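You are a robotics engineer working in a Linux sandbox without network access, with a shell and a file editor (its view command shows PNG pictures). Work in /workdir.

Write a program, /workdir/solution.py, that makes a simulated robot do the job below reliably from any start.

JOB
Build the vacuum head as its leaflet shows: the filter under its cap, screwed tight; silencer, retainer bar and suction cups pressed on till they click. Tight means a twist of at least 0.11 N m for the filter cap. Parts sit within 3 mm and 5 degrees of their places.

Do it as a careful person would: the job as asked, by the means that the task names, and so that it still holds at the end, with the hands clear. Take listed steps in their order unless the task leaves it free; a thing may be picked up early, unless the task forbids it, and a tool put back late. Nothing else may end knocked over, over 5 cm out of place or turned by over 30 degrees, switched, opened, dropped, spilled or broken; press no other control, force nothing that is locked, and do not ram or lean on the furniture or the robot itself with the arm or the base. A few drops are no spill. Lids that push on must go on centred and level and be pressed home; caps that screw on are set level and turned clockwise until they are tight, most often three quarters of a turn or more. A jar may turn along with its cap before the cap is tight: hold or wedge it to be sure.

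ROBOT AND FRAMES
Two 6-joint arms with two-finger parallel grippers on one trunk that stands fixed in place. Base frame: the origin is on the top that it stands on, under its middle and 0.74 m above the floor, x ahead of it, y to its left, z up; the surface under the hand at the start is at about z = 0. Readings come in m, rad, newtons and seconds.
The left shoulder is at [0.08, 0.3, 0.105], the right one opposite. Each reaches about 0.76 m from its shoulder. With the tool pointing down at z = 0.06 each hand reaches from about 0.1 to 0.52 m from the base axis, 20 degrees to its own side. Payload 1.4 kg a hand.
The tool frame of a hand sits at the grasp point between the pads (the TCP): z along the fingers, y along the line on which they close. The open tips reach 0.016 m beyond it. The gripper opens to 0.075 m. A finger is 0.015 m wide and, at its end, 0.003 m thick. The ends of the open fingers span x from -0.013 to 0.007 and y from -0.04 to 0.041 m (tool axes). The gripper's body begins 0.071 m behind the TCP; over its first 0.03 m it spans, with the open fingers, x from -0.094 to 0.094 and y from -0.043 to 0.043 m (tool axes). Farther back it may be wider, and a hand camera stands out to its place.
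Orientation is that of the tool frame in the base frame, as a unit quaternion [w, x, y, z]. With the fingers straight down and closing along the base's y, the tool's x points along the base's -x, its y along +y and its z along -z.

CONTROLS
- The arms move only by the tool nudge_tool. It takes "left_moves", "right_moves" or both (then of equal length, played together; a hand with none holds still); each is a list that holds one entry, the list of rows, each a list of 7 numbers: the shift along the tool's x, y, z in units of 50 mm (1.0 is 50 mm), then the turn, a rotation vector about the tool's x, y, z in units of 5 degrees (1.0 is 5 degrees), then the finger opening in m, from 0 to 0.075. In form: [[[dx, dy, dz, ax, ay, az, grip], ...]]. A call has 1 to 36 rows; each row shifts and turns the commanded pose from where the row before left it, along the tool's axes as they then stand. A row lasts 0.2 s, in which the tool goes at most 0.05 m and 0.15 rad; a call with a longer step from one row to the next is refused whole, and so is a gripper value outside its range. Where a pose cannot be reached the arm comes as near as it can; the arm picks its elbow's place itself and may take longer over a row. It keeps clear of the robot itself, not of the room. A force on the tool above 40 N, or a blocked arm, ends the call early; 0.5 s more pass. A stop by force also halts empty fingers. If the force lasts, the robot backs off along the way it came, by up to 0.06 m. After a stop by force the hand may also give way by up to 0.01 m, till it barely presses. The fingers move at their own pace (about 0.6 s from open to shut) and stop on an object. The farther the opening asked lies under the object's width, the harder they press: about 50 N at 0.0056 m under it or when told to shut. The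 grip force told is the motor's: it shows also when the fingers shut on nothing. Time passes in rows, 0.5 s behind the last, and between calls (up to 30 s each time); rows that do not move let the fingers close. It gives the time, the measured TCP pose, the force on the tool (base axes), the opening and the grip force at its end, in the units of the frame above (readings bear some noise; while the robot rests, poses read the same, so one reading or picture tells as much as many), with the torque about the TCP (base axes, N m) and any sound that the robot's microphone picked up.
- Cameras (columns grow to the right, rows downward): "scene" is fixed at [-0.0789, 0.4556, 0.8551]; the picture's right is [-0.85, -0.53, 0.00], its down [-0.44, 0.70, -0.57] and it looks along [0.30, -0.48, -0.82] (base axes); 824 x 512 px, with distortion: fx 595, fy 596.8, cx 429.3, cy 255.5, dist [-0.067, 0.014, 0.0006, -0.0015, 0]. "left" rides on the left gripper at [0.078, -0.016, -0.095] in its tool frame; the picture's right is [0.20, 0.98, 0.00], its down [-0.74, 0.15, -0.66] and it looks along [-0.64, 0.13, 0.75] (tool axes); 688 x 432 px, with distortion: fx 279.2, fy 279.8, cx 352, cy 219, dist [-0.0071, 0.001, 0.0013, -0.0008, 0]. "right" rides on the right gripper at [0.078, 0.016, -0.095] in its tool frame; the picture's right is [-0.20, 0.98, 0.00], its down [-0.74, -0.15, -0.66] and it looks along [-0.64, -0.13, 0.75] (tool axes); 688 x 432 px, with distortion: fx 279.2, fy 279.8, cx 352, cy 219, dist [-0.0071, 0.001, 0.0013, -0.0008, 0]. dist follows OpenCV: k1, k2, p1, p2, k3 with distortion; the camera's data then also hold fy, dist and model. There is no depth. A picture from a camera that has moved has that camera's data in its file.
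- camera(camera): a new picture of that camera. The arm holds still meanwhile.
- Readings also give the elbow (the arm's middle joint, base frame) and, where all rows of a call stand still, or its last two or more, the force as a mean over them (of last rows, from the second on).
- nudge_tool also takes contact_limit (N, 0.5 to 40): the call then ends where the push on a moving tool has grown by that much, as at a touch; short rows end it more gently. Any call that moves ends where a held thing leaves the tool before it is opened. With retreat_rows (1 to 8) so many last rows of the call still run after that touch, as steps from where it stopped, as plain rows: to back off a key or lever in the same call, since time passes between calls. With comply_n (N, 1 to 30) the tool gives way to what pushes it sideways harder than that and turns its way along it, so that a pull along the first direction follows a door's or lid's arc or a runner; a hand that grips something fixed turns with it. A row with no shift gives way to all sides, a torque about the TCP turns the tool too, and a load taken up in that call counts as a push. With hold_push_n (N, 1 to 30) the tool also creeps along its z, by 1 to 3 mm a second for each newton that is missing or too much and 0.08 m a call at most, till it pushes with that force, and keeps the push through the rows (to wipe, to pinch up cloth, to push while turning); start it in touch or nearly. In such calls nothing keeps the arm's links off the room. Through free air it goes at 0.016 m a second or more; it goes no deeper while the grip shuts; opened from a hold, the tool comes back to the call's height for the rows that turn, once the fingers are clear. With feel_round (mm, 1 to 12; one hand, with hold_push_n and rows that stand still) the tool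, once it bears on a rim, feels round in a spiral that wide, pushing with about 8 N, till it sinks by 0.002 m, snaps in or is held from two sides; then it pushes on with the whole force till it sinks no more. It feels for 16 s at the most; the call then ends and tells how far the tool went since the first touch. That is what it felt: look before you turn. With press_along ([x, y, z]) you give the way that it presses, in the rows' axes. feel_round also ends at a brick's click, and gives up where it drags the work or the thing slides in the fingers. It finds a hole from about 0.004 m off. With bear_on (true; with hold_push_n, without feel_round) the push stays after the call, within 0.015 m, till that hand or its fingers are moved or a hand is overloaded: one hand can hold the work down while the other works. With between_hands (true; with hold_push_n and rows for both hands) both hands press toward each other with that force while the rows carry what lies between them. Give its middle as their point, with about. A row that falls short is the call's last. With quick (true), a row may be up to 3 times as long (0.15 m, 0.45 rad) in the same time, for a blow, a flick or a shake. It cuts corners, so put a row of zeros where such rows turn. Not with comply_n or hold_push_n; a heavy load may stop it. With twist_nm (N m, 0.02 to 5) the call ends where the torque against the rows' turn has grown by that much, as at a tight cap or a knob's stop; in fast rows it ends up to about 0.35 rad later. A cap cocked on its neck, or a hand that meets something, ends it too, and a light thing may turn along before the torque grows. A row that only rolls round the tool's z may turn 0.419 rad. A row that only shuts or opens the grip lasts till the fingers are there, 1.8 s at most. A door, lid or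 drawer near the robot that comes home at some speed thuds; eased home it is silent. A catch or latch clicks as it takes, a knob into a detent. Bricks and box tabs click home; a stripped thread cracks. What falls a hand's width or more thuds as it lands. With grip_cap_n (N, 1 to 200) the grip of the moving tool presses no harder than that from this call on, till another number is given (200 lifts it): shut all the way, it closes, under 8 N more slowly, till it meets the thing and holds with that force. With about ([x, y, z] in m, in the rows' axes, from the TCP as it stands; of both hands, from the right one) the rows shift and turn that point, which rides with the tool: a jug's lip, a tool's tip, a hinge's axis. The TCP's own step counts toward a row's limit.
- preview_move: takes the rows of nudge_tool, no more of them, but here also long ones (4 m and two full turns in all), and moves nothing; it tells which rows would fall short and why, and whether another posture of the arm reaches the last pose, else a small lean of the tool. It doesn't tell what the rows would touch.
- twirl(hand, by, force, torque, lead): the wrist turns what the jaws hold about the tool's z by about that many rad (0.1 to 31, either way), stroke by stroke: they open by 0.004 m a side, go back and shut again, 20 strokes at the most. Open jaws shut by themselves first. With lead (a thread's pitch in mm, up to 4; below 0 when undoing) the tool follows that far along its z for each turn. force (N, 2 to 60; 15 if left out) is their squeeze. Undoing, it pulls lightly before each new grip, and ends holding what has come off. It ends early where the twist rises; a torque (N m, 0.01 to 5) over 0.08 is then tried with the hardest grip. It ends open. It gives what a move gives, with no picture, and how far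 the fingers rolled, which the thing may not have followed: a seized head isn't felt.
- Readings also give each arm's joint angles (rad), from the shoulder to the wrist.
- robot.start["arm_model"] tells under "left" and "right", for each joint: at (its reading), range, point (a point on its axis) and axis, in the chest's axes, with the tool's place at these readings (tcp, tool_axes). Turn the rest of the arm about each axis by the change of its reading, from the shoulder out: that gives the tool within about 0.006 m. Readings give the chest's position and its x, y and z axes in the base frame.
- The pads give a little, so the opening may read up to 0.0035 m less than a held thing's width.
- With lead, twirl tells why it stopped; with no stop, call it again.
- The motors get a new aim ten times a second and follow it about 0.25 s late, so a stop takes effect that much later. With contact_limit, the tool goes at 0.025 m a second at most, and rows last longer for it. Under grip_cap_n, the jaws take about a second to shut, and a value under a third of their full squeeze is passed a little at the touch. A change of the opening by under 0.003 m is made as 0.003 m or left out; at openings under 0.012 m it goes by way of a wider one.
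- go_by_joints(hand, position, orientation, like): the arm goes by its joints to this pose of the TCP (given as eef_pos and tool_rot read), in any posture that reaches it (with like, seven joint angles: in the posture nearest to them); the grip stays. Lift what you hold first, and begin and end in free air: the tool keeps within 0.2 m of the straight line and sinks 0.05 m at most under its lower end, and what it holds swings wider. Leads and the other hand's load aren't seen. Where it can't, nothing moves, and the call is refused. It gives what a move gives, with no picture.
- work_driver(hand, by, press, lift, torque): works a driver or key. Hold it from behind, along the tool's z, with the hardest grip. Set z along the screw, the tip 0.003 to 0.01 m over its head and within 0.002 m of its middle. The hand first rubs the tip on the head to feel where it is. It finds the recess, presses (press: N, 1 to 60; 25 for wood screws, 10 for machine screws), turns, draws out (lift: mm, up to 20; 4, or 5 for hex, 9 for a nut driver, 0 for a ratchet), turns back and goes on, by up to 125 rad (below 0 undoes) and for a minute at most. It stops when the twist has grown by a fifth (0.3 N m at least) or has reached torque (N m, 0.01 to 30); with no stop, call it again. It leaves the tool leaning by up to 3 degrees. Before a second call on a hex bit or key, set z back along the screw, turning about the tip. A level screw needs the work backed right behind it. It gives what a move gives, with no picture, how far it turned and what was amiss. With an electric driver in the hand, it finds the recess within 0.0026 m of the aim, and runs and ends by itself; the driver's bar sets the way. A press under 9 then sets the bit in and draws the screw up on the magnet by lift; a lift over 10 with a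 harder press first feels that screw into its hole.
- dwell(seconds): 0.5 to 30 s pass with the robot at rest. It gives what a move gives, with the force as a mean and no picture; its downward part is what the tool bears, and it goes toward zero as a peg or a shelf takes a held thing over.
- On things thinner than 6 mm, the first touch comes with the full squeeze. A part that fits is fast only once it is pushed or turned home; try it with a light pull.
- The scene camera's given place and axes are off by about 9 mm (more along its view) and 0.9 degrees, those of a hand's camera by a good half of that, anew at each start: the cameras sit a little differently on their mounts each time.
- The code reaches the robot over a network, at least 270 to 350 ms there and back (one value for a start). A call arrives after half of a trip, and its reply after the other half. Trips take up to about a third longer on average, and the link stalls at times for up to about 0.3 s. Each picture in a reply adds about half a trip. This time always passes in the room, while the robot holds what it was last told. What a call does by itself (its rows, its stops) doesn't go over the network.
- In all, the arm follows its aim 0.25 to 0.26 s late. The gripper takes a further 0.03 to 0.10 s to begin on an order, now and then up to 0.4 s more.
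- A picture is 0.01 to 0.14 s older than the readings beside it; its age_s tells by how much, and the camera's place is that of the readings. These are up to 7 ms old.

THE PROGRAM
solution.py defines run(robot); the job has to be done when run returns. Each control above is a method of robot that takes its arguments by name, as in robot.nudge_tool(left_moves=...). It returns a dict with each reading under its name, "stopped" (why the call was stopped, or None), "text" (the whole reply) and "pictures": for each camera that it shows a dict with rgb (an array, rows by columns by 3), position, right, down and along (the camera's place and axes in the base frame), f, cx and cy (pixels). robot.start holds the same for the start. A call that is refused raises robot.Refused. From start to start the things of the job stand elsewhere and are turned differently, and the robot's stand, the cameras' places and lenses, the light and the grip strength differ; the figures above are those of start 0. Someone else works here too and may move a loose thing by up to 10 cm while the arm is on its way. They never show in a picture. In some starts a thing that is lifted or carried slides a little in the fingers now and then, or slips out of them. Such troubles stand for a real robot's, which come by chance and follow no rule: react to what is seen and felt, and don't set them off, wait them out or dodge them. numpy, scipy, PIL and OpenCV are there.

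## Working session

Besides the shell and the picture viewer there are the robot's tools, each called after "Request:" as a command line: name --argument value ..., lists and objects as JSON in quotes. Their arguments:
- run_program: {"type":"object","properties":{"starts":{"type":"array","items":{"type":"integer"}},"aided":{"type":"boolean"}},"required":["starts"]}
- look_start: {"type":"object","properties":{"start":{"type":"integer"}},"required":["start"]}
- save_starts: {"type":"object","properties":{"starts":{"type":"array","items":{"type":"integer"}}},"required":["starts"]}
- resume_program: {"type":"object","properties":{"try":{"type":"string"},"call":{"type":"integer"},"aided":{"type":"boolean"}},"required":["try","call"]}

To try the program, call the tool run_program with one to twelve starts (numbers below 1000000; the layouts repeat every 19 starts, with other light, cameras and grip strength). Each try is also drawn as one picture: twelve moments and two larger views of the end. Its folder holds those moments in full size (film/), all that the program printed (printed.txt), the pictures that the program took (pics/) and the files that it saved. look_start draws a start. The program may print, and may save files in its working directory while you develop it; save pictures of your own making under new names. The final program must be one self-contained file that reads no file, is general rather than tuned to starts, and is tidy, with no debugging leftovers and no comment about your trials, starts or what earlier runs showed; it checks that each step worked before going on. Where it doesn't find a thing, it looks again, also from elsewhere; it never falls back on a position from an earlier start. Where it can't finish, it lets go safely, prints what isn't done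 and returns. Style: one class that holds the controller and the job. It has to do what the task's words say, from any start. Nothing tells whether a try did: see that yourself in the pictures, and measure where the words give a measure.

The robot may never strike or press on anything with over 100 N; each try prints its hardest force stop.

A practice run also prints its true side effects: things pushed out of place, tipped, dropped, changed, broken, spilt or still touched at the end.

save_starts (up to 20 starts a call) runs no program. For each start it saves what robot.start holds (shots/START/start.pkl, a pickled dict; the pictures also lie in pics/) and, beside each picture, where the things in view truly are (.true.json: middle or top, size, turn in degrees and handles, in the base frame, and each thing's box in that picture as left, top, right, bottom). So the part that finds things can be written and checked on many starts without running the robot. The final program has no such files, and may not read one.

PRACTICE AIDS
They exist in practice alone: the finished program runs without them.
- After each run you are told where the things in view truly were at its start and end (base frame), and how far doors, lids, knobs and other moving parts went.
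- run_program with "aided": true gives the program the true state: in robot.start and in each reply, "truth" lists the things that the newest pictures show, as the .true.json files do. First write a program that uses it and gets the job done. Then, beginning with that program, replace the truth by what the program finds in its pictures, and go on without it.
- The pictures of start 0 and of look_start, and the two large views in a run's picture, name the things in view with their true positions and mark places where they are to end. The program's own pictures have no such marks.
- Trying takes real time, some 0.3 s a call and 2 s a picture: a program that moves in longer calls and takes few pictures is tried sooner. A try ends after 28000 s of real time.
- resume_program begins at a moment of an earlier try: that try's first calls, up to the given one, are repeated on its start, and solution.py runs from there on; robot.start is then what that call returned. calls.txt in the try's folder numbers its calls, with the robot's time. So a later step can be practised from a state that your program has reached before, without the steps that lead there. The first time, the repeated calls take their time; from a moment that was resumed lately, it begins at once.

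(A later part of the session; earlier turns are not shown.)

```bash
cd /workdir && cat src/m_ctrl.py
```

```text
# ---------------------------------------------------------------- the controller and the job

SURVEY = [(0.33, 0.27, 0.15, 0, 3), (0.29, 0.40, 0.17, 50, 10), (0.26, 0.20, 0.17, 90, -10), (0.32, 0.0, 0.17, 70, -10),
          (0.26, 0.04, 0.17, 70, -10), (0.26, 0.08, 0.17, -90, 10), (0.32, 0.16, 0.17, -130, -10),
          (0.29, 0.28, 0.17, -130, -10), (0.29, 0.36, 0.14, -50, -10), (0.35, 0.44, 0.17, -90, -10),
          (0.23, 0.44, 0.17, -90, -10)]  # x, y, z, heading, pitch
SURVEY_BEHIND = [(0.2, 0.52, 0.15, 165, -10), (0.14, 0.54, 0.17, -170, -5), (0.09, 0.56, 0.15, 170, -10),
                 (0.3, 0.54, 0.15, 70, 0), (0.24, 0.13, 0.15, -160, -10), (0.22, 0.04, 0.17, 180, 0)]
SEARCH_SHIFTS = [(0, 0, 0), (0, 0, 0.02), (0, 0, TOP),  # on the table, on the shirts, on the body
                 (-0.14, 0.12, 0), (-0.14, -0.12, 0)]  # in the near corners
CIRCLING = [(15, 0, -90, 0.08), (35, 25, -45, 0.09), (55, 0, 0, 0.1), (35, -25, 45, 0.09), (15, 0, 90, 0.08),
            (20, 0, 0, 0.07), (45, 30, 0, 0.1), (45, -30, 0, 0.1)]  # pitch, swing, roll, distance

JOINT_SWEEP = np.array([2.5, 2.5, 2.5, 1.5, 1.2, 1])  # how much each joint moves the hand about
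STAND_OFF = 0.04
PICK_ROOM, RELEASE_ROOM = 0.012, 0.007
HOVER = 0.004
NEAREST_LEAFLETS = np.array([[-0.85, 0.0, 0.53, 0.357]])  # the hands stay short of this till they have seen them
CAP_TWIST = 0.25  # N m as read, which leaves well over 0.11 after the joints' friction
ATTEMPTS = 14


def shortfall(text):
    """By how many metres a reply says that the arm falls short of a row."""
    return max(map(float, re.findall(r"short by ([\d.]+) m", text)), default=0.0)


def crooked(pose):
    """Whether a part leans too much to be left so."""
    return angle_between(pose[:3, 2], UP) > 3.5 * DEG


def wobbles(views):
    """How unsure the place of each view's camera is."""
    return [0.0002 if view.anchored else 0.001 for view in views]


class VacuumHeadBuilder:
    """Drives both arms, keeps a model of the bench up to date and builds the vacuum head."""

    def __init__(self, robot):
        self.robot = robot
        self.reading = robot.start
        self.random = np.random.default_rng(0)
        self.command = {hand: self.read_pose(hand) for hand in SIDE}
        self.grip = dict.fromkeys(SIDE, FULL_OPENING)
        self.squeeze = dict.fromkeys(SIDE)
        self.held = dict.fromkeys(SIDE)
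        self.mount = dict(MOUNT)
        self.errors = {hand: np.zeros(len(ARM_ERROR_SPREAD)) for hand in SIDE}
        self.setbacks = 0
        self.outdated = True
        self.views, self.sightings, self.body_places = [], [], []
        self.leaflets = NEAREST_LEAFLETS
        self.barred = {hand: [] for hand in SIDE}
        self.boards, self.cloth, self.parts, self.blanks = [], [], [], []

    # ------------------------------------------------------------ state of the arms

    def read_pose(self, hand):
        pose = shift(*self.reading[hand + "_eef_pos"])
        pose[:3, :3] = Rotation.from_quat(np.roll(self.reading[hand + "_tool_rot"], -1)).as_matrix()
        return pose

    def opening(self, hand):
        return self.reading[hand + "_gripper_width"]

    def force(self, hand):
        return np.array(self.reading.get(hand + "_mean force", self.reading[hand + "_ft_force"]), float)

    def corrected(self, hand, pose):
        """The true pose of the tool for a pose as the arm reads it."""
        return true_tool(hand, arm_joints(hand, pose)[0], self.errors[hand])

    def as_read(self, hand, pose):
        """The pose that the arm reads when the tool truly has this one."""
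        read = pose
        for _ in range(4):
            read = read @ inverse(self.corrected(hand, read)) @ pose
        return read

    def tool(self, hand):
        """Where the tool was last sent."""
        return self.corrected(hand, self.command[hand])

    def felt_tool(self, hand):
        """Where the tool has got to by the readings."""
        return self.corrected(hand, self.read_pose(hand))

    def slack(self, hand, poses):
        """How far the joints stay inside their ranges at true poses; less than nothing near barred poses."""
        near = poses @ inverse(self.corrected(hand, poses)) @ poses
        slack = np.minimum(arm_joints(hand, near)[1], arm_joints(hand, poses)[1] + 0.15)
        for pose in self.barred[hand]:
            slack = np.where(np.linalg.norm((poses - pose) * [1, 1, 1, 25], axis=(-2, -1)) < 0.8, -1.0, slack)
        return slack

    @property
    def body(self):
        return self.body_places[-1]

    @property
    def in_hand(self):
        return self.held["left"] or self.held["right"]

    # ------------------------------------------------------------ keeping clear

    @property
    def leeway(self):
        """How far a hand that holds a part may seem to overlap its surroundings; grows when a step keeps failing."""
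        return MM * np.clip(self.setbacks - 1, 0, 3)

    def part_pose(self, part):
        if part.hand:
            return self.tool(part.hand) @ part.pose
        return self.body @ part.pose if part.mounted else part.pose

    def obstacles(self, without=(), give=0.0):
        """The things on the bench, as solids and balls; give lets the hand nearer to the leaflets and into cloth."""
        solids = [np.array([[0.0, 0.0, 1.0, 0.0]]), self.leaflets + [0, 0, 0, min(give, 0.005) - 0.003],
                  *[solid + [0, 0, 0, give] for solid in self.cloth]]
        balls = [FIXTURES]
        if self.body_places:
            solids += [placed(self.body, solid) for solid in BODY_SOLIDS]
        for board in self.boards:
            solids += [placed(board.pose, solid) for solid in board.kind.solids]
            balls.append(move_balls(board.pose, board.kind.balls))
        balls += [move_balls(self.part_pose(part), part.kind.balls) for part in self.parts
                  if not part.hand and not any(part is other for other in without)]
        return Record(solids=solids, balls=np.vstack(balls))

    def clearance(self, hand, poses, opening, bench, load=None, other=None):
        """For a stack of tool poses, the least gap from the hand and its load to the bench and the other arm."""
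        shape = hand_shape(hand, round(opening / MM))
        rounded = shape.camera if load is None else np.vstack([shape.camera, load])
        gaps = []
        for chunk in np.array_split(poses, len(poses) // 100 + 1):
            edges, balls = move_balls(chunk, shape.edges), move_balls(chunk, rounded)
            links = link_balls(hand, arm_joints(hand, chunk)[0])
            found = [solid_gap(np.concatenate([edges, balls, links], 1), bench.solids), ball_gap(balls, bench.balls),
                     solid_gap(move_balls(inverse(chunk), bench.balls), shape.solids)]
            if other is not None:
                found += [ball_gap(np.concatenate([balls, links], 1), other) - 0.012,
                          solid_gap(move_balls(inverse(chunk), other), shape.solids) - 0.012]
            gaps.append(np.min(found, 0))
        return np.concatenate(gaps)

    def load_balls(self, hand):
        part = self.held[hand]
        return None if part is None else move_balls(part.pose, part.kind.balls)

    def other_balls(self, hand, tools=None):
        """Balls round the other arm and its load, where it is or with its tool at each of these poses."""
        other, balls = OTHER[hand], []
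        shape, load = hand_shape(other, round(self.opening(other) / MM)), self.load_balls(other)
        carried = np.vstack([shape.edges, shape.camera] + ([] if load is None else [load]))
        for tool in [self.tool(other)] if tools is None else tools:
            balls += [move_balls(tool, carried), link_balls(other, arm_joints(other, tool)[0])]
        return np.vstack(balls)

    def routes(self, hand, goal):
        """Yields free ways to the goal by up to two stops, as stacks of tool poses, the short and low ones first."""
        bench, load, other = self.obstacles(), self.load_balls(hand), self.other_balls(hand)
        ends = np.array([self.tool(hand), goal])
        stops, end_slack = arm_joints(hand, ends)[0], self.slack(hand, ends)
        end_gaps = self.clearance(hand, ends, self.opening(hand), bench, load, other)

        def free(joints):
            poses = arm_frames(hand, joints)[-1]
            away = np.abs(joints[:, None] - stops[:2]).max(2)
            needed = np.minimum((end_gaps - 0.002 + 0.06 * away).min(1), 0.018)
            return ((self.clearance(hand, poses, self.opening(hand), bench, load, other) >= needed)
                    & (self.slack(hand, poses) > np.minimum(end_slack[0] + away[:, 0], 0) - 0.015))

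        @lru_cache(None)
        def leg(first, second):
            count = int(np.abs((stops[second] - stops[first]) * JOINT_SWEEP).max() / 0.06) + 2
            joints = np.linspace(stops[first], stops[second], count)[1:]
            return joints if free(joints[::-4]).all() and free(joints).all() else None

        if end_gaps[1] < -0.008 or end_slack[1] < -0.015:
            return
        if leg(0, 1) is not None:
            yield arm_frames(hand, leg(0, 1))[-1]
        detours = self.detours(hand, *stops)
        stops = np.vstack([stops, detours[free(detours)]])
        heights = arm_frames(hand, stops)[-1][2:, 2, 3] * (4 if load is None else 25)
        lengths = np.linalg.norm((stops[:, None] - stops) * JOINT_SWEEP, axis=2)
        costs = lengths[0, 2:, None] + lengths[2:, 2:] + lengths[2:, 1] + np.maximum(heights[:, None], heights)
        pairs = (pair for pair in (np.c_[np.unravel_index(costs.argsort(None), costs.shape)] + 2).tolist()
                 if leg(0, pair[0]) is not None and leg(pair[1], 1) is not None)
        for rank, (first, second) in enumerate(pairs):
            if np.sqrt(rank).is_integer() and leg(first, second) is not None:
                yield arm_frames(hand, np.vstack([leg(0, first), leg(first, second), leg(second, 1)]))[-1]

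    def detours(self, hand, start, end, count=300):
        """Random postures above and round the straight way between two postures, most of them near its ends."""
        share, size = self.random.uniform([-0.7, 0.1], [1.7, 1], (count, 2)).T
        east, north, up, back = size * self.random.uniform([-0.08, -0.08, 0, 0], [0.08, 0.08, 0.16, 0.06], (count, 4)).T
        poses = arm_frames(hand, start + np.outer(np.clip(share, 0, 1), end - start))[-1]
        joints = arm_joints(hand, shift(east, north, up) @ poses @ shift(z=-back))[0]
        return np.clip(joints + self.random.normal(0, 0.2 * size, (6, count)).T, JOINT_LOW + 0.08, JOINT_HIGH - 0.08)

    def allowed(self, hand, poses):
        """Asks the robot whether the arm can follow true poses; bars a pose at which it would meet its body."""
        poses = poses[np.linspace(len(poses) - 1, 0, min(len(poses), 36)).astype(int)[::-1]]
        text = self.robot.preview_move(**self.moves(hand, self.as_read(hand, poses), self.grip[hand]))["text"]
        clash = re.search(r"row (\d+): the arm would meet the robot's body", text)
        if clash:
            self.barred[hand].append(poses[int(clash[1]) - 1])
        return "would meet" not in text and shortfall(text) < 0.004

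    # ------------------------------------------------------------ moving

    def take_reply(self, reply):
        """Keeps the readings, and notes whether the part in hand was heard to snap home or to pop off."""
        self.reading = reply
        sounds = re.findall("snap|click|pop", " ".join(re.findall("^heard.*", reply["text"], re.MULTILINE)))
        if sounds and self.in_hand:
            self.in_hand.fast = sounds[-1] != "pop"
        return reply

    def moves(self, hand, targets, opening):
        """The rows that lead through poses as the arm reads them."""
        poses = np.concatenate([[self.command[hand]], targets])
        steps = to_step(inverse(poses[:-1]) @ poses[1:]) / np.repeat([0.05, 5 * DEG], 3)
        return {hand + "_moves": [np.c_[steps, np.full(len(steps), opening)].tolist()]}

    def send(self, hand, targets, **options):
        """Moves through poses as the arm reads them, one row each; tells whether it was stopped on the way."""
        for first in range(0, len(targets), 36):
            chunk = targets[first:first + 36]
            reply = self.take_reply(self.robot.nudge_tool(**self.moves(hand, chunk, self.grip[hand]), **options))
            stopped = bool(reply["stopped"]) or shortfall(reply["text"]) > 0.004
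            self.command[hand] = self.read_pose(hand) if stopped else chunk[-1]
            if stopped:
                return True
        return False

    def follow(self, hand, poses, stride=0.04, rest=1, ending=(), **options):
        """Moves along true poses in rows of at most stride metres (one value, or one for each), then rests."""
        fine, strides = [self.command[hand]], []
        for target, longest in zip(self.as_read(hand, np.asarray(poses)), np.broadcast_to(stride, len(poses))):
            count = 1 + int(4 * row_size(fine[-1], target, longest))
            fine += list(between(fine[-1], target, count))
            strides += [longest] * count
        targets = fine[:1]
        for here, following, longest in zip(fine[1:], fine[2:], strides[1:]):
            if row_size(targets[-1], following, longest) > 1:
                targets.append(here)
        targets += [fine[-1], *ending]
        return self.send(hand, np.array(targets[1:] + targets[-1:] * rest), **options)

    def slide(self, hand, goal, stride=0.012, **options):
        """Moves straight to a true pose."""
        return self.follow(hand, between(self.tool(hand), goal, 4), stride, **options)

    def travel(self, hand, goal, onward=()):
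        """Goes to a true pose round and slowly past things, if the arm can then go onward; tells whether it did."""
        ways = (way for way in islice(self.routes(hand, goal), 3) if self.allowed(hand, np.array([*way, *onward])))
        way = next(ways, None)
        if way is None:
            return False
        gaps = self.clearance(hand, way, self.opening(hand), self.obstacles(), self.load_balls(hand))
        if self.follow(hand, way, np.clip(1.5 * gaps, 0.012, 0.04), ending=self.swing_in(hand, goal)):
            return False
        self.keep_step(hand)
        return True

    def keep_step(self, hand):
        """Draws the record of the command toward the reading of a free hand, as the robot's aim drifts under load."""
        self.command[hand] = between(self.command[hand], self.read_pose(hand), 2)[0]

    def swing_in(self, hand, goal):
        """The rows that end a move with the first joint turning one way, which takes up its play."""
        pivot = shift(SHOULDER[0], SHOULDER[1] * SIDE[hand])
        swings = turn("z", np.array([-0.012, -0.012, -0.006, 0]))
        return list(pivot @ swings @ inverse(pivot) @ self.as_read(hand, goal))

    def set_grip(self, hand, opening, squeeze=None):
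        options = {} if squeeze in (None, self.squeeze[hand]) else {"grip_cap_n": squeeze}
        self.squeeze[hand] = squeeze or self.squeeze[hand]
        self.grip[hand] = min(opening, FULL_OPENING)
        self.send(hand, np.array([self.command[hand]] * 2), **options)

    # ------------------------------------------------------------ looking and calibrating

    def photograph(self, hand):
        view = make_view(self.robot.camera(camera=hand)["pictures"][hand])
        view.hand, view.opening = hand, self.opening(hand)
        view.joints = arm_joints(hand, view.pose @ inverse(MOUNT[hand]))[0]
        view.other = self.command[OTHER[hand]], self.opening(OTHER[hand])
        view.fix, view.anchored = np.eye(4), False
        self.locate(view)
        return view

    def locate(self, view):
        """Brings a view's camera pose and the hands that block it in line with the calibration."""
        view.tool = true_tool(view.hand, view.joints, self.errors[view.hand]) @ view.fix
        view.pose = view.tool @ self.mount[view.hand]
        other = OTHER[view.hand]
        other_tool = self.corrected(other, view.other[0])
        view.hands = [placed(view.tool, solid) - [0, 0, 0, 0.001]
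                      for solid in hand_shape(view.hand, round(view.opening / MM)).solids[:5]]
        view.hands += [placed(other_tool, solid) - [0, 0, 0, 0.002]
                       for solid in hand_shape(other, round(view.other[1] / MM)).solids]
        view.blockers = view.hands

    def part_solids(self, without=None):
        return [placed(self.part_pose(part), solid) for part in self.parts if part is not without
                for solid in part.kind.solids]

    def screens(self, without=None):
        """The things on the bench that may hide something, apart from the body and one part."""
        boards = [placed(board.pose, solid) for board in self.boards for solid in board.kind.solids]
        return self.part_solids(without) + [solid + [0, 0, 0, 0.002] for solid in boards + self.cloth]

    def part_view(self, view, part=None):
        """The view with all that may hide a part among its blockers."""
        body = [placed(self.body, solid) + [0, 0, 0, 0.0005] for solid in BODY_SOLIDS[1:]]
        return changed(view, blockers=view.hands + self.screens(part) + body)

    def body_view(self, view):
        """The view with all that may hide the body among its blockers."""
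        return changed(view, blockers=view.hands + self.screens())

    def fit_mount(self, hand, views):
        """Finds how the camera sits on the hand from the outline of the fingers."""
        fixed = [changed(view, pose=MOUNT[hand], blockers=[]) for view in views]
        outline, guess = finger_outline(views[0].opening), np.eye(4)
        starts = [guess] + [slide_onto_edges(view, outline, guess, 30) for view in fixed[:3]]
        fits = [fit_outline(fixed, outline, guess, [0.006] * 3 + [0.005] * 3, (16, 10, 6, 4, 3, 2, 2), start)
                for start in starts]
        self.mount[hand] = inverse(max(fits, key=lambda fit: fit.quality).pose) @ MOUNT[hand]

    def track_body(self, view):
        """Fits the body in a view, starting from where it is thought to be."""
        view = self.body_view(view)
        settled = sum(sighting.hand == view.hand for sighting in self.sightings) >= 4
        if settled:
            fit = fit_outline([view], body_outline, self.body, [0.004] * 3 + [0.015] * 3, (4, 3, 2, 2))
            if fit.quality > 0.65:
                return fit
        start = slide_onto_edges(view, body_outline, self.body, 12 if settled else 36)
        return fit_outline([view], body_outline, self.body, [0.012] * 3 + [0.05] * 3, (9, 6, 4, 3, 2, 2), start)

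    def search_body(self, view):
        """Seeks the body anywhere in a view."""
        fits = [fit_outline([view], body_outline, shift(z=z) @ guess, [0.012] * 3 + [0.06] * 3, (12, 9, 6, 4, 3, 2))
                for guess in body_guesses(view) for z in (0, -0.012, 0.012)]
        return max(fits, key=lambda fit: fit.quality * (fit.count > 150), default=NO_FIT)

    def note_sighting(self, view, fit):
        """Keeps a good fit of the body as a measurement for the calibration."""
        if fit.quality < 0.65 or fit.count < 90:
            return False
        relative = inverse(view.pose) @ fit.pose
        lever = inverse(fit.pose) @ view.tool[:, 3]
        carry = np.eye(6)
        carry[:3, 3:] = -np.cross(lever[:3], np.eye(3))
        covariance = (np.linalg.inv(fit.information + np.eye(6))
                      + carry @ np.diag(np.repeat([0.0004, 0.002], 3) ** 2) @ carry.T)
        self.sightings.append(Record(hand=view.hand, joints=view.joints, relative=relative,
                                     place=len(self.body_places) - 1,
                                     whiten=np.linalg.cholesky(np.linalg.inv(covariance)).T))
        return True

    def calibrate(self):
        """Solves for the errors of both arms and the place of the body from all sightings."""
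        size = len(ARM_ERROR_SPREAD)
        groups = [(k, hand, [s for s in self.sightings if s.hand == hand]) for k, hand in enumerate(SIDE)]
        groups = [(k, hand, np.array([s.joints for s in seen]), inverse(np.array([s.relative for s in seen])),
                   np.array([s.whiten for s in seen]), [s.place for s in seen]) for k, hand, seen in groups if seen]

        def bodies(x):
            east, north, yaw = x[2 * size:].reshape(-1, 3).T * 0.01
            return np.array(self.body_places) @ shift(east, north) @ turn("z", yaw)

        def misfits(x):
            found = []
            for k, hand, joints, measured, whiten, places in groups:
                cameras = true_tool(hand, joints, x[k * size:(k + 1) * size] * ARM_ERROR_SPREAD) @ self.mount[hand]
                found.append(np.einsum("nij,nj->ni", whiten, to_step(measured @ inverse(cameras) @ bodies(x)[places])))
            return np.vstack(found)

        x = np.r_[np.concatenate([self.errors[hand] / ARM_ERROR_SPREAD for hand in SIDE]),
                  np.zeros(3 * len(self.body_places))]
        prior = np.r_[np.ones(2 * size), np.full(3 * len(self.body_places), 1e-4)]
        for _ in range(2):
            misfit = misfits(x)
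            slopes = np.stack([(misfits(x + 1e-4 * step) - misfit) / 1e-4 for step in np.eye(len(x))], -1)
            weights = np.ones(len(misfit))
            for _ in range(4):
                weighted = slopes * weights[:, None, None]
                step = -np.linalg.solve(np.einsum("nij,nik->jk", weighted, slopes) + np.diag(prior),
                                        np.einsum("nij,ni->j", weighted, misfit) + prior * x)
                weights = 1 / (1 + ((misfit + slopes @ step) ** 2).sum(1) / 25)
            x = x + step
        self.body_places = list(bodies(x))
        for k, hand in enumerate(SIDE):
            self.errors[hand] = x[k * size:(k + 1) * size] * ARM_ERROR_SPREAD
        for view in self.views:
            self.locate(view)
```

```bash
cd /workdir && cat src/n_survey.py src/o_map.py src/p_plan.py src/q_align.py
```

```text
    def look_from(self, hand, poses):
        """Takes a picture from the first of the poses to which there is a way, and keeps it; None if there is none."""
        if not any(self.travel(hand, pose) for pose in poses):
            return None
        self.views.append(self.photograph(hand))
        return self.views[-1]

    def park(self, hand):
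        pose = hand_pose((0.22, 0.42 * SIDE[hand], 0.17), 0.4 * SIDE[hand], 10 * DEG)
        return row_size(self.tool(hand), pose, 0.02) < 1 or self.travel(hand, pose)

    def sight_body(self, view):
        """Uses a view for the calibration if the body shows well in it."""
        return self.note_sighting(view, self.track_body(view))

    def find_body(self, views):
        """Finds the body in the views, near its last place or else anywhere, and calibrates with them."""
        for find, enough in ((self.track_body, 70), (self.search_body, 150))[not self.body_places:]:
            fit = max(map(find, views), key=lambda fit: (fit.quality > 0.65) * fit.quality * min(fit.count, 300))
            if fit.quality > 0.65 and fit.count > enough:
                break
        else:
            require(False, "the body is nowhere to be seen")
        self.body_places.append(level(fit.pose, 0.0))
        for _ in range(3):
            views = [view for view in views if not self.sight_body(view)]
            if self.sightings:
                self.calibrate()

    def circle_body(self, hand):
        """Looks at the body with many postures of the arm, which shows the errors of its joints."""
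        centre = self.body[:3, 3] + TOP * UP
        bearing = np.arctan2(centre[1] - SHOULDER[1] * SIDE[hand], centre[0] - SHOULDER[0])
        for pitch, swing, roll, distance in CIRCLING:
            aim = hand_pose(centre, bearing + swing * DEG, pitch * DEG) @ turn("z", roll * DEG)
            poses = np.array([aim @ shift(x, y, -distance - back) for back in (0, 0.02, -0.02)
                              for x, y in ((0.03, 0), (0.06, 0), (0.03, 0.04), (0.03, -0.04), (0.0, 0))])
            gaps = self.clearance(hand, poses, FULL_OPENING, self.obstacles(), other=self.other_balls(hand))
            poses = poses[(self.slack(hand, poses) > 0.03) & (gaps > 0.025) & (poses[:, 2, 3] > 0.11)]
            view = self.look_from(hand, poses[:1])
            if view is not None and self.sight_body(view):
                self.calibrate()

    def survey(self, wide=False):
        """Looks over the bench with both hands, calibrates them and finds what is on it."""
        first, spots = not self.body_places, np.array(SURVEY + SURVEY_BEHIND * wide)
        spots += [0.015, 0.015, 0.005, 12, 4] * self.random.uniform(-1, 1, spots.shape) * bool(self.views)
        self.views = []
        for hand, side in SIDE.items():
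            if self.views or not first:
                self.park(OTHER[hand])
            if not self.held[hand]:
                self.set_grip(hand, FULL_OPENING)
            views = [self.look_from(hand, [hand_pose((x, y * side, z - sink), heading * side * DEG, pitch * DEG)
                                           for sink in (0, 0.015, 0.03)]) for x, y, z, heading, pitch in spots]
            require(any(views), "the way is blocked")
            if first:
                self.fit_mount(hand, [view for view in views if view])
        for view in self.views:
            self.locate(view)
        self.find_body(self.views)
        for hand in ("right", "left")[:2 * first]:
            self.park(OTHER[hand])
            self.circle_body(hand)
        self.map_bench(self.views)
        self.outdated = False

    def map_bench(self, views):
        """Finds the leaflets, the shirts, the boards and all loose parts in the views."""
        self.parts = [part for part in self.parts if part.hand or part.mounted]
        self.boards, self.cloth = [], []
        views = [shades for hand in SIDE
                 for shades in with_shades([self.part_view(view) for view in views if view.hand == hand])]
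        votes = vote(views)
        self.leaflets = find_leaflets(votes)
        self.cloth = find_cloth(votes, self.leaflets)
        solids = [self.leaflets, *self.cloth, *[placed(self.body, solid) for solid in BODY_SOLIDS]]
        self.boards = find_boards(votes, views, solids)
        solids += [placed(board.pose, solid) for board in self.boards for solid in (*board.kind.solids, LABEL)]
        for offset in SEARCH_SHIFTS:
            shirts = [] if offset[2] else [solid - [0, 0, 0, 0.003] for solid in self.cloth]
            if len(self.parts) < len(STEPS):
                self.seek_parts(views, solids + BASES, [self.leaflets, *shirts], shift(*offset))

    def seek_parts(self, views, solids, masks, frame):
        """Adds the missing parts that rest on a frame's floor outside the solids and show beside the masks."""
        back = inverse(frame)

        def in_frame(screens):
            screens = [placed(back, solid) for solid in screens]
            return [changed(view, pose=back @ view.pose,
                            blockers=[placed(back, solid) for solid in view.blockers] + screens) for view in views]

        votes = vote(in_frame(masks + self.part_solids()))
        for kind in (BAR, CAP, CUP, STEM, SILENCER, FILTER):
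            missing = sum(step.kind is kind for step in STEPS) - sum(part.kind is kind for part in self.parts)
            if missing:
                share = carved(votes[kind.name], [placed(back, solid) for solid in solids + self.part_solids()], 0.001)
                poses = find_parts(kind, share, in_frame(self.screens()), missing,
                                   lambda pose: self.doubt(kind, frame @ pose))
                self.parts += [Record(kind=kind, pose=frame @ pose, hand=None, mounted=False, fast=False, step=None)
                               for pose in poses]

    def doubt(self, kind, pose):
        """What speaks against a part lying so: it would sink in or float, may be a shirt's fold, or was not there."""
        balls, bench = move_balls(pose, kind.balls), self.obstacles()
        floors = [bench.solids[0], *[placed(board.pose, SLAB) for board in self.boards]]
        support = min(solid_gap(balls, bench.solids), ball_gap(balls, bench.balls))
        folds = sum(kind is STEM and solid_gap(balls, [shirt]) < -0.006 for shirt in self.cloth)
        misses = sum(np.linalg.norm(middle_of(kind, pose) - blank) < 0.015 for blank in self.blanks)
        return (solid_gap(balls, floors) < -0.006 or support > 0.01) + 0.3 * folds + 0.2 * misses

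    def loose_parts(self, kind):
        """The parts of a kind that lie about; looks over the bench anew, and then farther afield, if need be."""
        def known():
            return [part for part in self.parts if part.kind is kind and not part.mounted and not part.hand]

        if self.outdated:
            self.survey()
        if not known():
            self.survey(wide=True)
        require(known(), "it is nowhere to be seen")
        return known()

    def forget(self, part):
        self.parts = [other for other in self.parts if other is not part]
        self.outdated = True

    # ------------------------------------------------------------ choosing grasps

    def grasp_scores(self, hand, part, pose, rise, room, grasps=None, give=0.0):
        """Rates the tool at each (turn, grasp) of a part with this pose, which is also raised by rise.

        Gives the tool poses and their scores, which are minus infinity where the hand does not reach or does not
        fit with its fingers open by room. A grasp that is given needs less margin than one that is yet to choose.
        """
        least_slack, least_gap = (0.0, -self.leeway) if grasps else (0.015, 0.001)
        grasps = grasps or part.kind.grasps
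        tools = pose @ part.kind.turns[:, None] @ grasps.poses
        stations = np.array([tools, tools @ shift(z=-STAND_OFF), shift(z=rise) @ tools])
        slack, gaps = np.full(tools.shape[:2], -1.0), np.full(tools.shape[:2], 0.006)
        likely = (np.abs(tools[..., 2, 1]) < 0.2) & (tools[..., 2, 2] < -0.2)
        likely[likely] = arm_joints(hand, stations[:, likely])[1].min(0) > -0.12
        if likely.any():
            slack[likely] = self.slack(hand, stations[:, likely]).min(0)
        bench, usable = self.obstacles([part], give), slack > least_slack
        for width, station in product(np.unique(grasps.widths), stations[:2]):
            chosen = usable & (grasps.widths == width)
            if chosen.any():
                gaps[chosen] = np.minimum(gaps[chosen], self.clearance(hand, station[chosen], width + room, bench))
                usable &= gaps > least_gap
        posture = -1.5 * tools[..., 2, 2] - 3 * np.abs(tools[..., 2, 1]) + 2 * np.minimum(tools[..., 2, 0] + 0.5, 0)
        margins = gaps / 0.006 + np.minimum(gaps / 0.003, 1) + np.minimum(slack / 0.15, 1)
        return tools, np.where(usable, margins + posture + grasps.overlaps / 0.01, -np.inf)

    def seating_scores(self, hand, part, step, grasps=None):
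        return self.grasp_scores(hand, part, self.body @ step.seat, step.rise, RELEASE_ROOM, grasps)

    def present_grasp(self, part):
        return Record(poses=inverse(part.pose)[None], overlaps=np.zeros(1),
                      widths=np.array([max(self.opening(part.hand), part.width)]))

    def pairings(self, kind, giver, grasps, giving, taking):
        """Tries random pairs of grasps for a handover, given the scores of the giver's and the taker's grasps.

        Gives the indices of the giver's and the taker's grasp, the taker's pose on the part and the pair's score.
        """
        if not (np.isfinite(giving).any() and np.isfinite(taking).any()):
            return np.zeros(0, int), np.zeros(0, int), np.zeros((0, 4, 4)), np.zeros(0)
        first, second = (self.random.choice(np.flatnonzero(np.isfinite(scores)), 4000) for scores in (giving, taking))
        poses = kind.turns[self.random.integers(len(kind.turns), size=4000)] @ kind.grasps.poses[second]
        relative = inverse(grasps.poses)[first] @ poses
        widths = np.rint(np.c_[grasps.widths[first], kind.grasps.widths[second]] / MM).astype(int)
        gaps, usable, room = np.tile([0.008, 0.04], (len(poses), 1)), relative[:, 2, 2] < 0.4, round(PICK_ROOM / MM)
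        for pair, rooms in product(np.unique(widths, axis=0), ((0, room), (room, 0), (0, 0))):
            chosen = np.flatnonzero(usable & (widths == pair).all(1))
            shapes = hand_shape(giver, pair[0] + rooms[0]), hand_shape(OTHER[giver], pair[1] + rooms[1])
            for chunk in np.array_split(chosen, len(chosen) // 200 + 1):
                gaps[chunk] = np.minimum(gaps[chunk], hand_gaps(*shapes, relative[chunk]))
            usable &= (gaps > [0.003, 0.015]).all(1)
        scores = np.where(usable, taking[second] + gaps @ [250, 25], -np.inf)
        order = np.argsort(-scores)[:usable.sum()]
        return first[order], second[order], poses[order], scores[order]

    def grasp_worths(self, part, step, favoured=None):
        """Yields, for no, one and two handovers, how well each grasp of each hand leads to the seat.

        The search for handovers dwells on the grasps whose favoured scores are finite.
        """
        grasps = part.kind.grasps
        worth = {hand: self.seating_scores(hand, part, step)[1].max(0) for hand in SIDE}
        yield worth
        for _ in range(2):
            passed = {hand: worth[hand].copy() for hand in SIDE}
            for hand in SIDE:
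                for giving in (grasps.widths, favoured[hand] if favoured else grasps.widths):
                    first, _, _, scores = self.pairings(part.kind, hand, grasps, giving, worth[OTHER[hand]])
                    np.maximum.at(passed[hand], first, scores - 5)
            worth = passed
            yield worth

    def choose_pick(self, parts, step=None):
        """The best (part, hand, tool pose on the part, width) to begin the step with, or just to lift; or None."""
        for room, give in ((PICK_ROOM, 0.0), (PICK_ROOM, 0.005), (RELEASE_ROOM, 0.009), (RELEASE_ROOM, 0.02)):
            picks = [(part, hand, self.grasp_scores(hand, part, part.pose, 0.03, room, give=give)[1])
                     for part, hand in product(parts, SIDE)]
            feasible = {hand: np.max([pick[2] for pick in picks if pick[1] == hand], (0, 1)) for hand in SIDE}
            if np.isfinite(list(feasible.values())).any():
                break
        else:
            return None
        for _, _, scores in picks:
            scores += self.setbacks * (self.random.uniform(0, 0.3, scores.shape) + self.random.uniform(0, 0.5))
        for worth in chain(self.grasp_worths(parts[0], step, feasible) if step else [], [dict.fromkeys(SIDE, 0.0)]):
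            part, hand, scores = max(picks, key=lambda pick: (pick[2] + worth[pick[1]]).max())
            if np.isfinite((scores + worth[hand]).max()):
                k, grasp = np.unravel_index((scores + worth[hand]).argmax(), scores.shape)
                grasps = part.kind.grasps
                return part, hand, part.kind.turns[k] @ grasps.poses[grasp], grasps.widths[grasp], room

    def handover_choices(self, part, step):
        """Yields ways to hand a part over: the giver's pose, the taker's pose on the part and the width there."""
        giver, taker, count = part.hand, OTHER[part.hand], 6000
        places = shift(*self.random.uniform([0.18, -0.12, 0.08], [0.36, 0.12, 0.22], (count, 3)).T)
        places[:, :3, :3] = Rotation.random(count, self.random).as_matrix()
        bench = self.obstacles()
        places = places[self.slack(giver, places) > 0.1]
        places = places[self.clearance(giver, places, self.opening(giver), bench, self.load_balls(giver)) > 0.025]
        for worth in self.grasp_worths(part, step):
            _, grasps, poses, _ = self.pairings(part.kind, giver, self.present_grasp(part), np.zeros(1), worth[taker])
            for grasp, pose in zip(grasps[:40], poses):
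                width = part.kind.grasps.widths[grasp]
                tools = np.array([places @ part.pose @ pose @ shift(z=-back) for back in (0, STAND_OFF)])
                slack = self.slack(taker, tools).min(0)
                for k in np.argsort(2 * places[:, 2, 3] - np.minimum(slack, 0.25) + (slack < 0.1))[:8]:
                    links = [link_balls(hand, arm_joints(hand, tool)[0])
                             for hand, tool in ((giver, places[k]), (taker, tools[0, k]))]
                    if (slack[k] > 0.1 and ball_gap(*links) > 0.03
                            and self.clearance(taker, tools[:, k], width + PICK_ROOM, bench).min() > 0.02):
                        yield places[k], pose, width
                        break

    # ------------------------------------------------------------ lining up

    def assembly_outline(self, eye):
        """The edges of the body and of all that is mounted on it."""
        mounted = [moved_outline(part.kind.outline, part.pose) for part in self.parts if part.mounted]
        return stacked(outline(eye) for outline in [body_outline, *mounted])

    def anchor(self, view):
        """Takes a view's camera pose from the body or else from the whole assembly; gives the last fit tried."""
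        cores = [solid + [0, 0, 0, 0.0012] for solid in self.screens()]
        cores += [placed(self.body, core) for core in BODY_CORES]
        targets = [(self.body_view(view), body_outline),
                   (changed(view, blockers=view.hands + cores), self.assembly_outline)]
        searches = ([0.0015] * 3 + [0.005] * 3, (5, 3, 2, 2)), ([0.002] * 3 + [0.008] * 3, (14, 9, 5, 3, 2, 2))
        for (seen, outline), (spread, reaches) in product(targets, searches):
            fit = fit_outline([seen], outline, self.body, spread, reaches)
            view.anchored = fit.quality > (0.6 if outline is body_outline else 0.55) and fit.count > 30
            if view.anchored:
                view.fix = inverse(view.tool) @ self.body @ inverse(fit.pose) @ view.tool
                self.locate(view)
                break
        return fit

    def anchored_views(self, hands):
        """New pictures by the hands, anchored where possible; notices if the body is not where it was."""
        views = [self.photograph(hand) for hand in hands]
        fits = [self.anchor(view) for view in views]
        shifts = [np.linalg.norm(view.fix[:3, 3]) for view in views if view.anchored]
        missing = not shifts and any(fit.count > 60 for fit in fits)
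        self.outdated |= missing or min(shifts, default=0.0) > 0.005
        require(not missing, "the body does not show where it was")
        return views

    def watch(self, hand, part, keep_off):
        """Takes a hand to where it sees a part and the body from beside the other hand, clear of that one's poses."""
        point, other, mount = self.part_pose(part)[:3, 3], OTHER[hand], self.mount[hand]
        heading, pitch, roll, distance, right, down = self.random.uniform(
            [0, -0.3, -2, 0.11, -0.8, -0.6], [2 * np.pi, 1.2, 2, 0.35, 0.8, 0.45], (12000, 6)).T
        aims = apply(mount, distance[:, None] * unit(np.c_[right, down, np.ones(len(down))]))
        poses = hand_pose(point, heading, pitch) @ turn("z", roll) @ shift(*-aims.T)
        fingers = hand_shape(hand, round(self.opening(hand) / MM)).solids[:5]
        poses = poses[(self.slack(hand, poses) > 0.04) & ~hidden(aims, mount[:3, 3], fingers)]
        poses = poses[self.clearance(hand, poses, self.opening(hand), self.obstacles(),
                                     other=self.other_balls(hand, keep_off)) > 0.016]
        sights = (poses @ mount)[:, :3, 3] - point
        merits = (0.1 + np.abs(unit(sights) @ self.tool(other)[:3, 1])) / np.linalg.norm(sights, axis=1)
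        hands = [placed(self.tool(other), solid) for solid in hand_shape(other, round(self.opening(other) / MM)).solids]
        solids = self.part_view(Record(hands=hands), part).blockers
        spots = np.vstack([point + corners([-0.005, 0.005], [-0.005, 0.005], [0, 0.006]),
                           apply(self.body, box_edge(*BLOCK, TOP + 0.001, 0.02)[0])])

        def merit(k):
            camera = poses[k] @ mount
            local = apply(inverse(camera), spots)
            shown = np.all(np.abs(local[:, :2]) < [1.15, 0.72] * local[:, 2:], 1) & ~hidden(
                spots, camera[:3, 3], solids + [placed(poses[k], solid) for solid in fingers])
            return merits[k] * shown[:8].mean() * (0.1 + min(shown[8:].mean(), 0.6))

        order = sorted(np.argsort(-merits)[:300], key=merit, reverse=True)
        return any(self.travel(hand, poses[order[rank]]) for rank in (0, 1, 3, 7, 15, 31) if rank < len(order))

    def fit_held(self, part, views, wobble):
        """Finds how a part lies in the fingers; the first view is that of the hand that holds it."""
        tool, shaded = views[0].tool, [self.part_view(view, part) for view in views]
        spread = [0.003, 0.0006, 0.003, 0.01, 0.06, 0.01]
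        fit = fit_part(shaded, part.kind, tool @ part.pose, tool, spread, wobble)
        if fit.quality < 0.7:
            slips = [tool @ shift(x, 0, z) @ turn("y", angle * DEG) @ part.pose
                     for x, z, angle in product((-0.005, 0, 0.005), (-0.004, 0, 0.006), (-20, 0, 20))]
            fits = [fit_part(shaded, part.kind, pose, tool, spread, wobble, (8, 5, 3, 2)) for pose in slips]
            rival = max(fits, key=lambda other: other.quality * other.count)
            if rival.quality * rival.count > 1.15 * fit.quality * fit.count:
                fit = fit_part(shaded, part.kind, rival.pose, tool, spread, wobble)
        if fit.quality > 0.4:
            part.pose = inverse(tool) @ fit.pose
        return fit.quality > 0.4

    def see_held(self, part, hands):
        """Where new pictures by the hands, the holding one first, show a held part."""
        views = self.anchored_views(hands)
        self.check_hold(part.hand)
        require(self.fit_held(part, views, wobbles(views)), "it does not show in the fingers")
        return views[0].tool @ part.pose

    def line_up(self, part, goal, depth, hands):
        """Brings a held part to a pose, depth above its seat, till the pictures show it there; gives its pose."""
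        hand, spots = part.hand, part.kind.balls[:, :3]
        for moves in range(6):
            now = self.see_held(part, hands)
            wanted = shift(*goal[:3, 3] - now[:3, 3]) @ righted(now, UP)
            if not part.kind.round:
                wanted = min(goal @ part.kind.turns, key=lambda pose: -pose[:3, 0] @ now[:3, 0])
            miss = apply(wanted, spots) - apply(now, spots)
            allowed = 0.0004 + 0.0001 * moves + 0.02 * spots[:, 2]
            if moves == 5 or (np.linalg.norm(miss[:, :2], axis=1) < allowed).all() and abs(miss[:, 2].mean()) < 0.003:
                return now
            tool = wanted @ inverse(now) @ self.tool(hand)
            lowering = shift(z=np.array([0, -depth]))
            gaps = self.clearance(hand, lowering @ wanted @ inverse(part.pose), self.opening(hand), self.obstacles(),
                                  other=self.other_balls(hand))
            require(gaps.min() > -self.leeway and self.slack(hand, lowering @ tool).min() > -0.02
                    and angle_between(now[:3, 2], UP) < 12 * DEG, "it has shifted in the fingers")
            self.follow(hand, [shift(z=0.005) @ tool], 0.01, rest=0, ending=self.swing_in(hand, shift(z=0.005) @ tool)
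                        + list(self.as_read(hand, shift(z=np.array([0.0025, 0, 0])) @ tool)))
```

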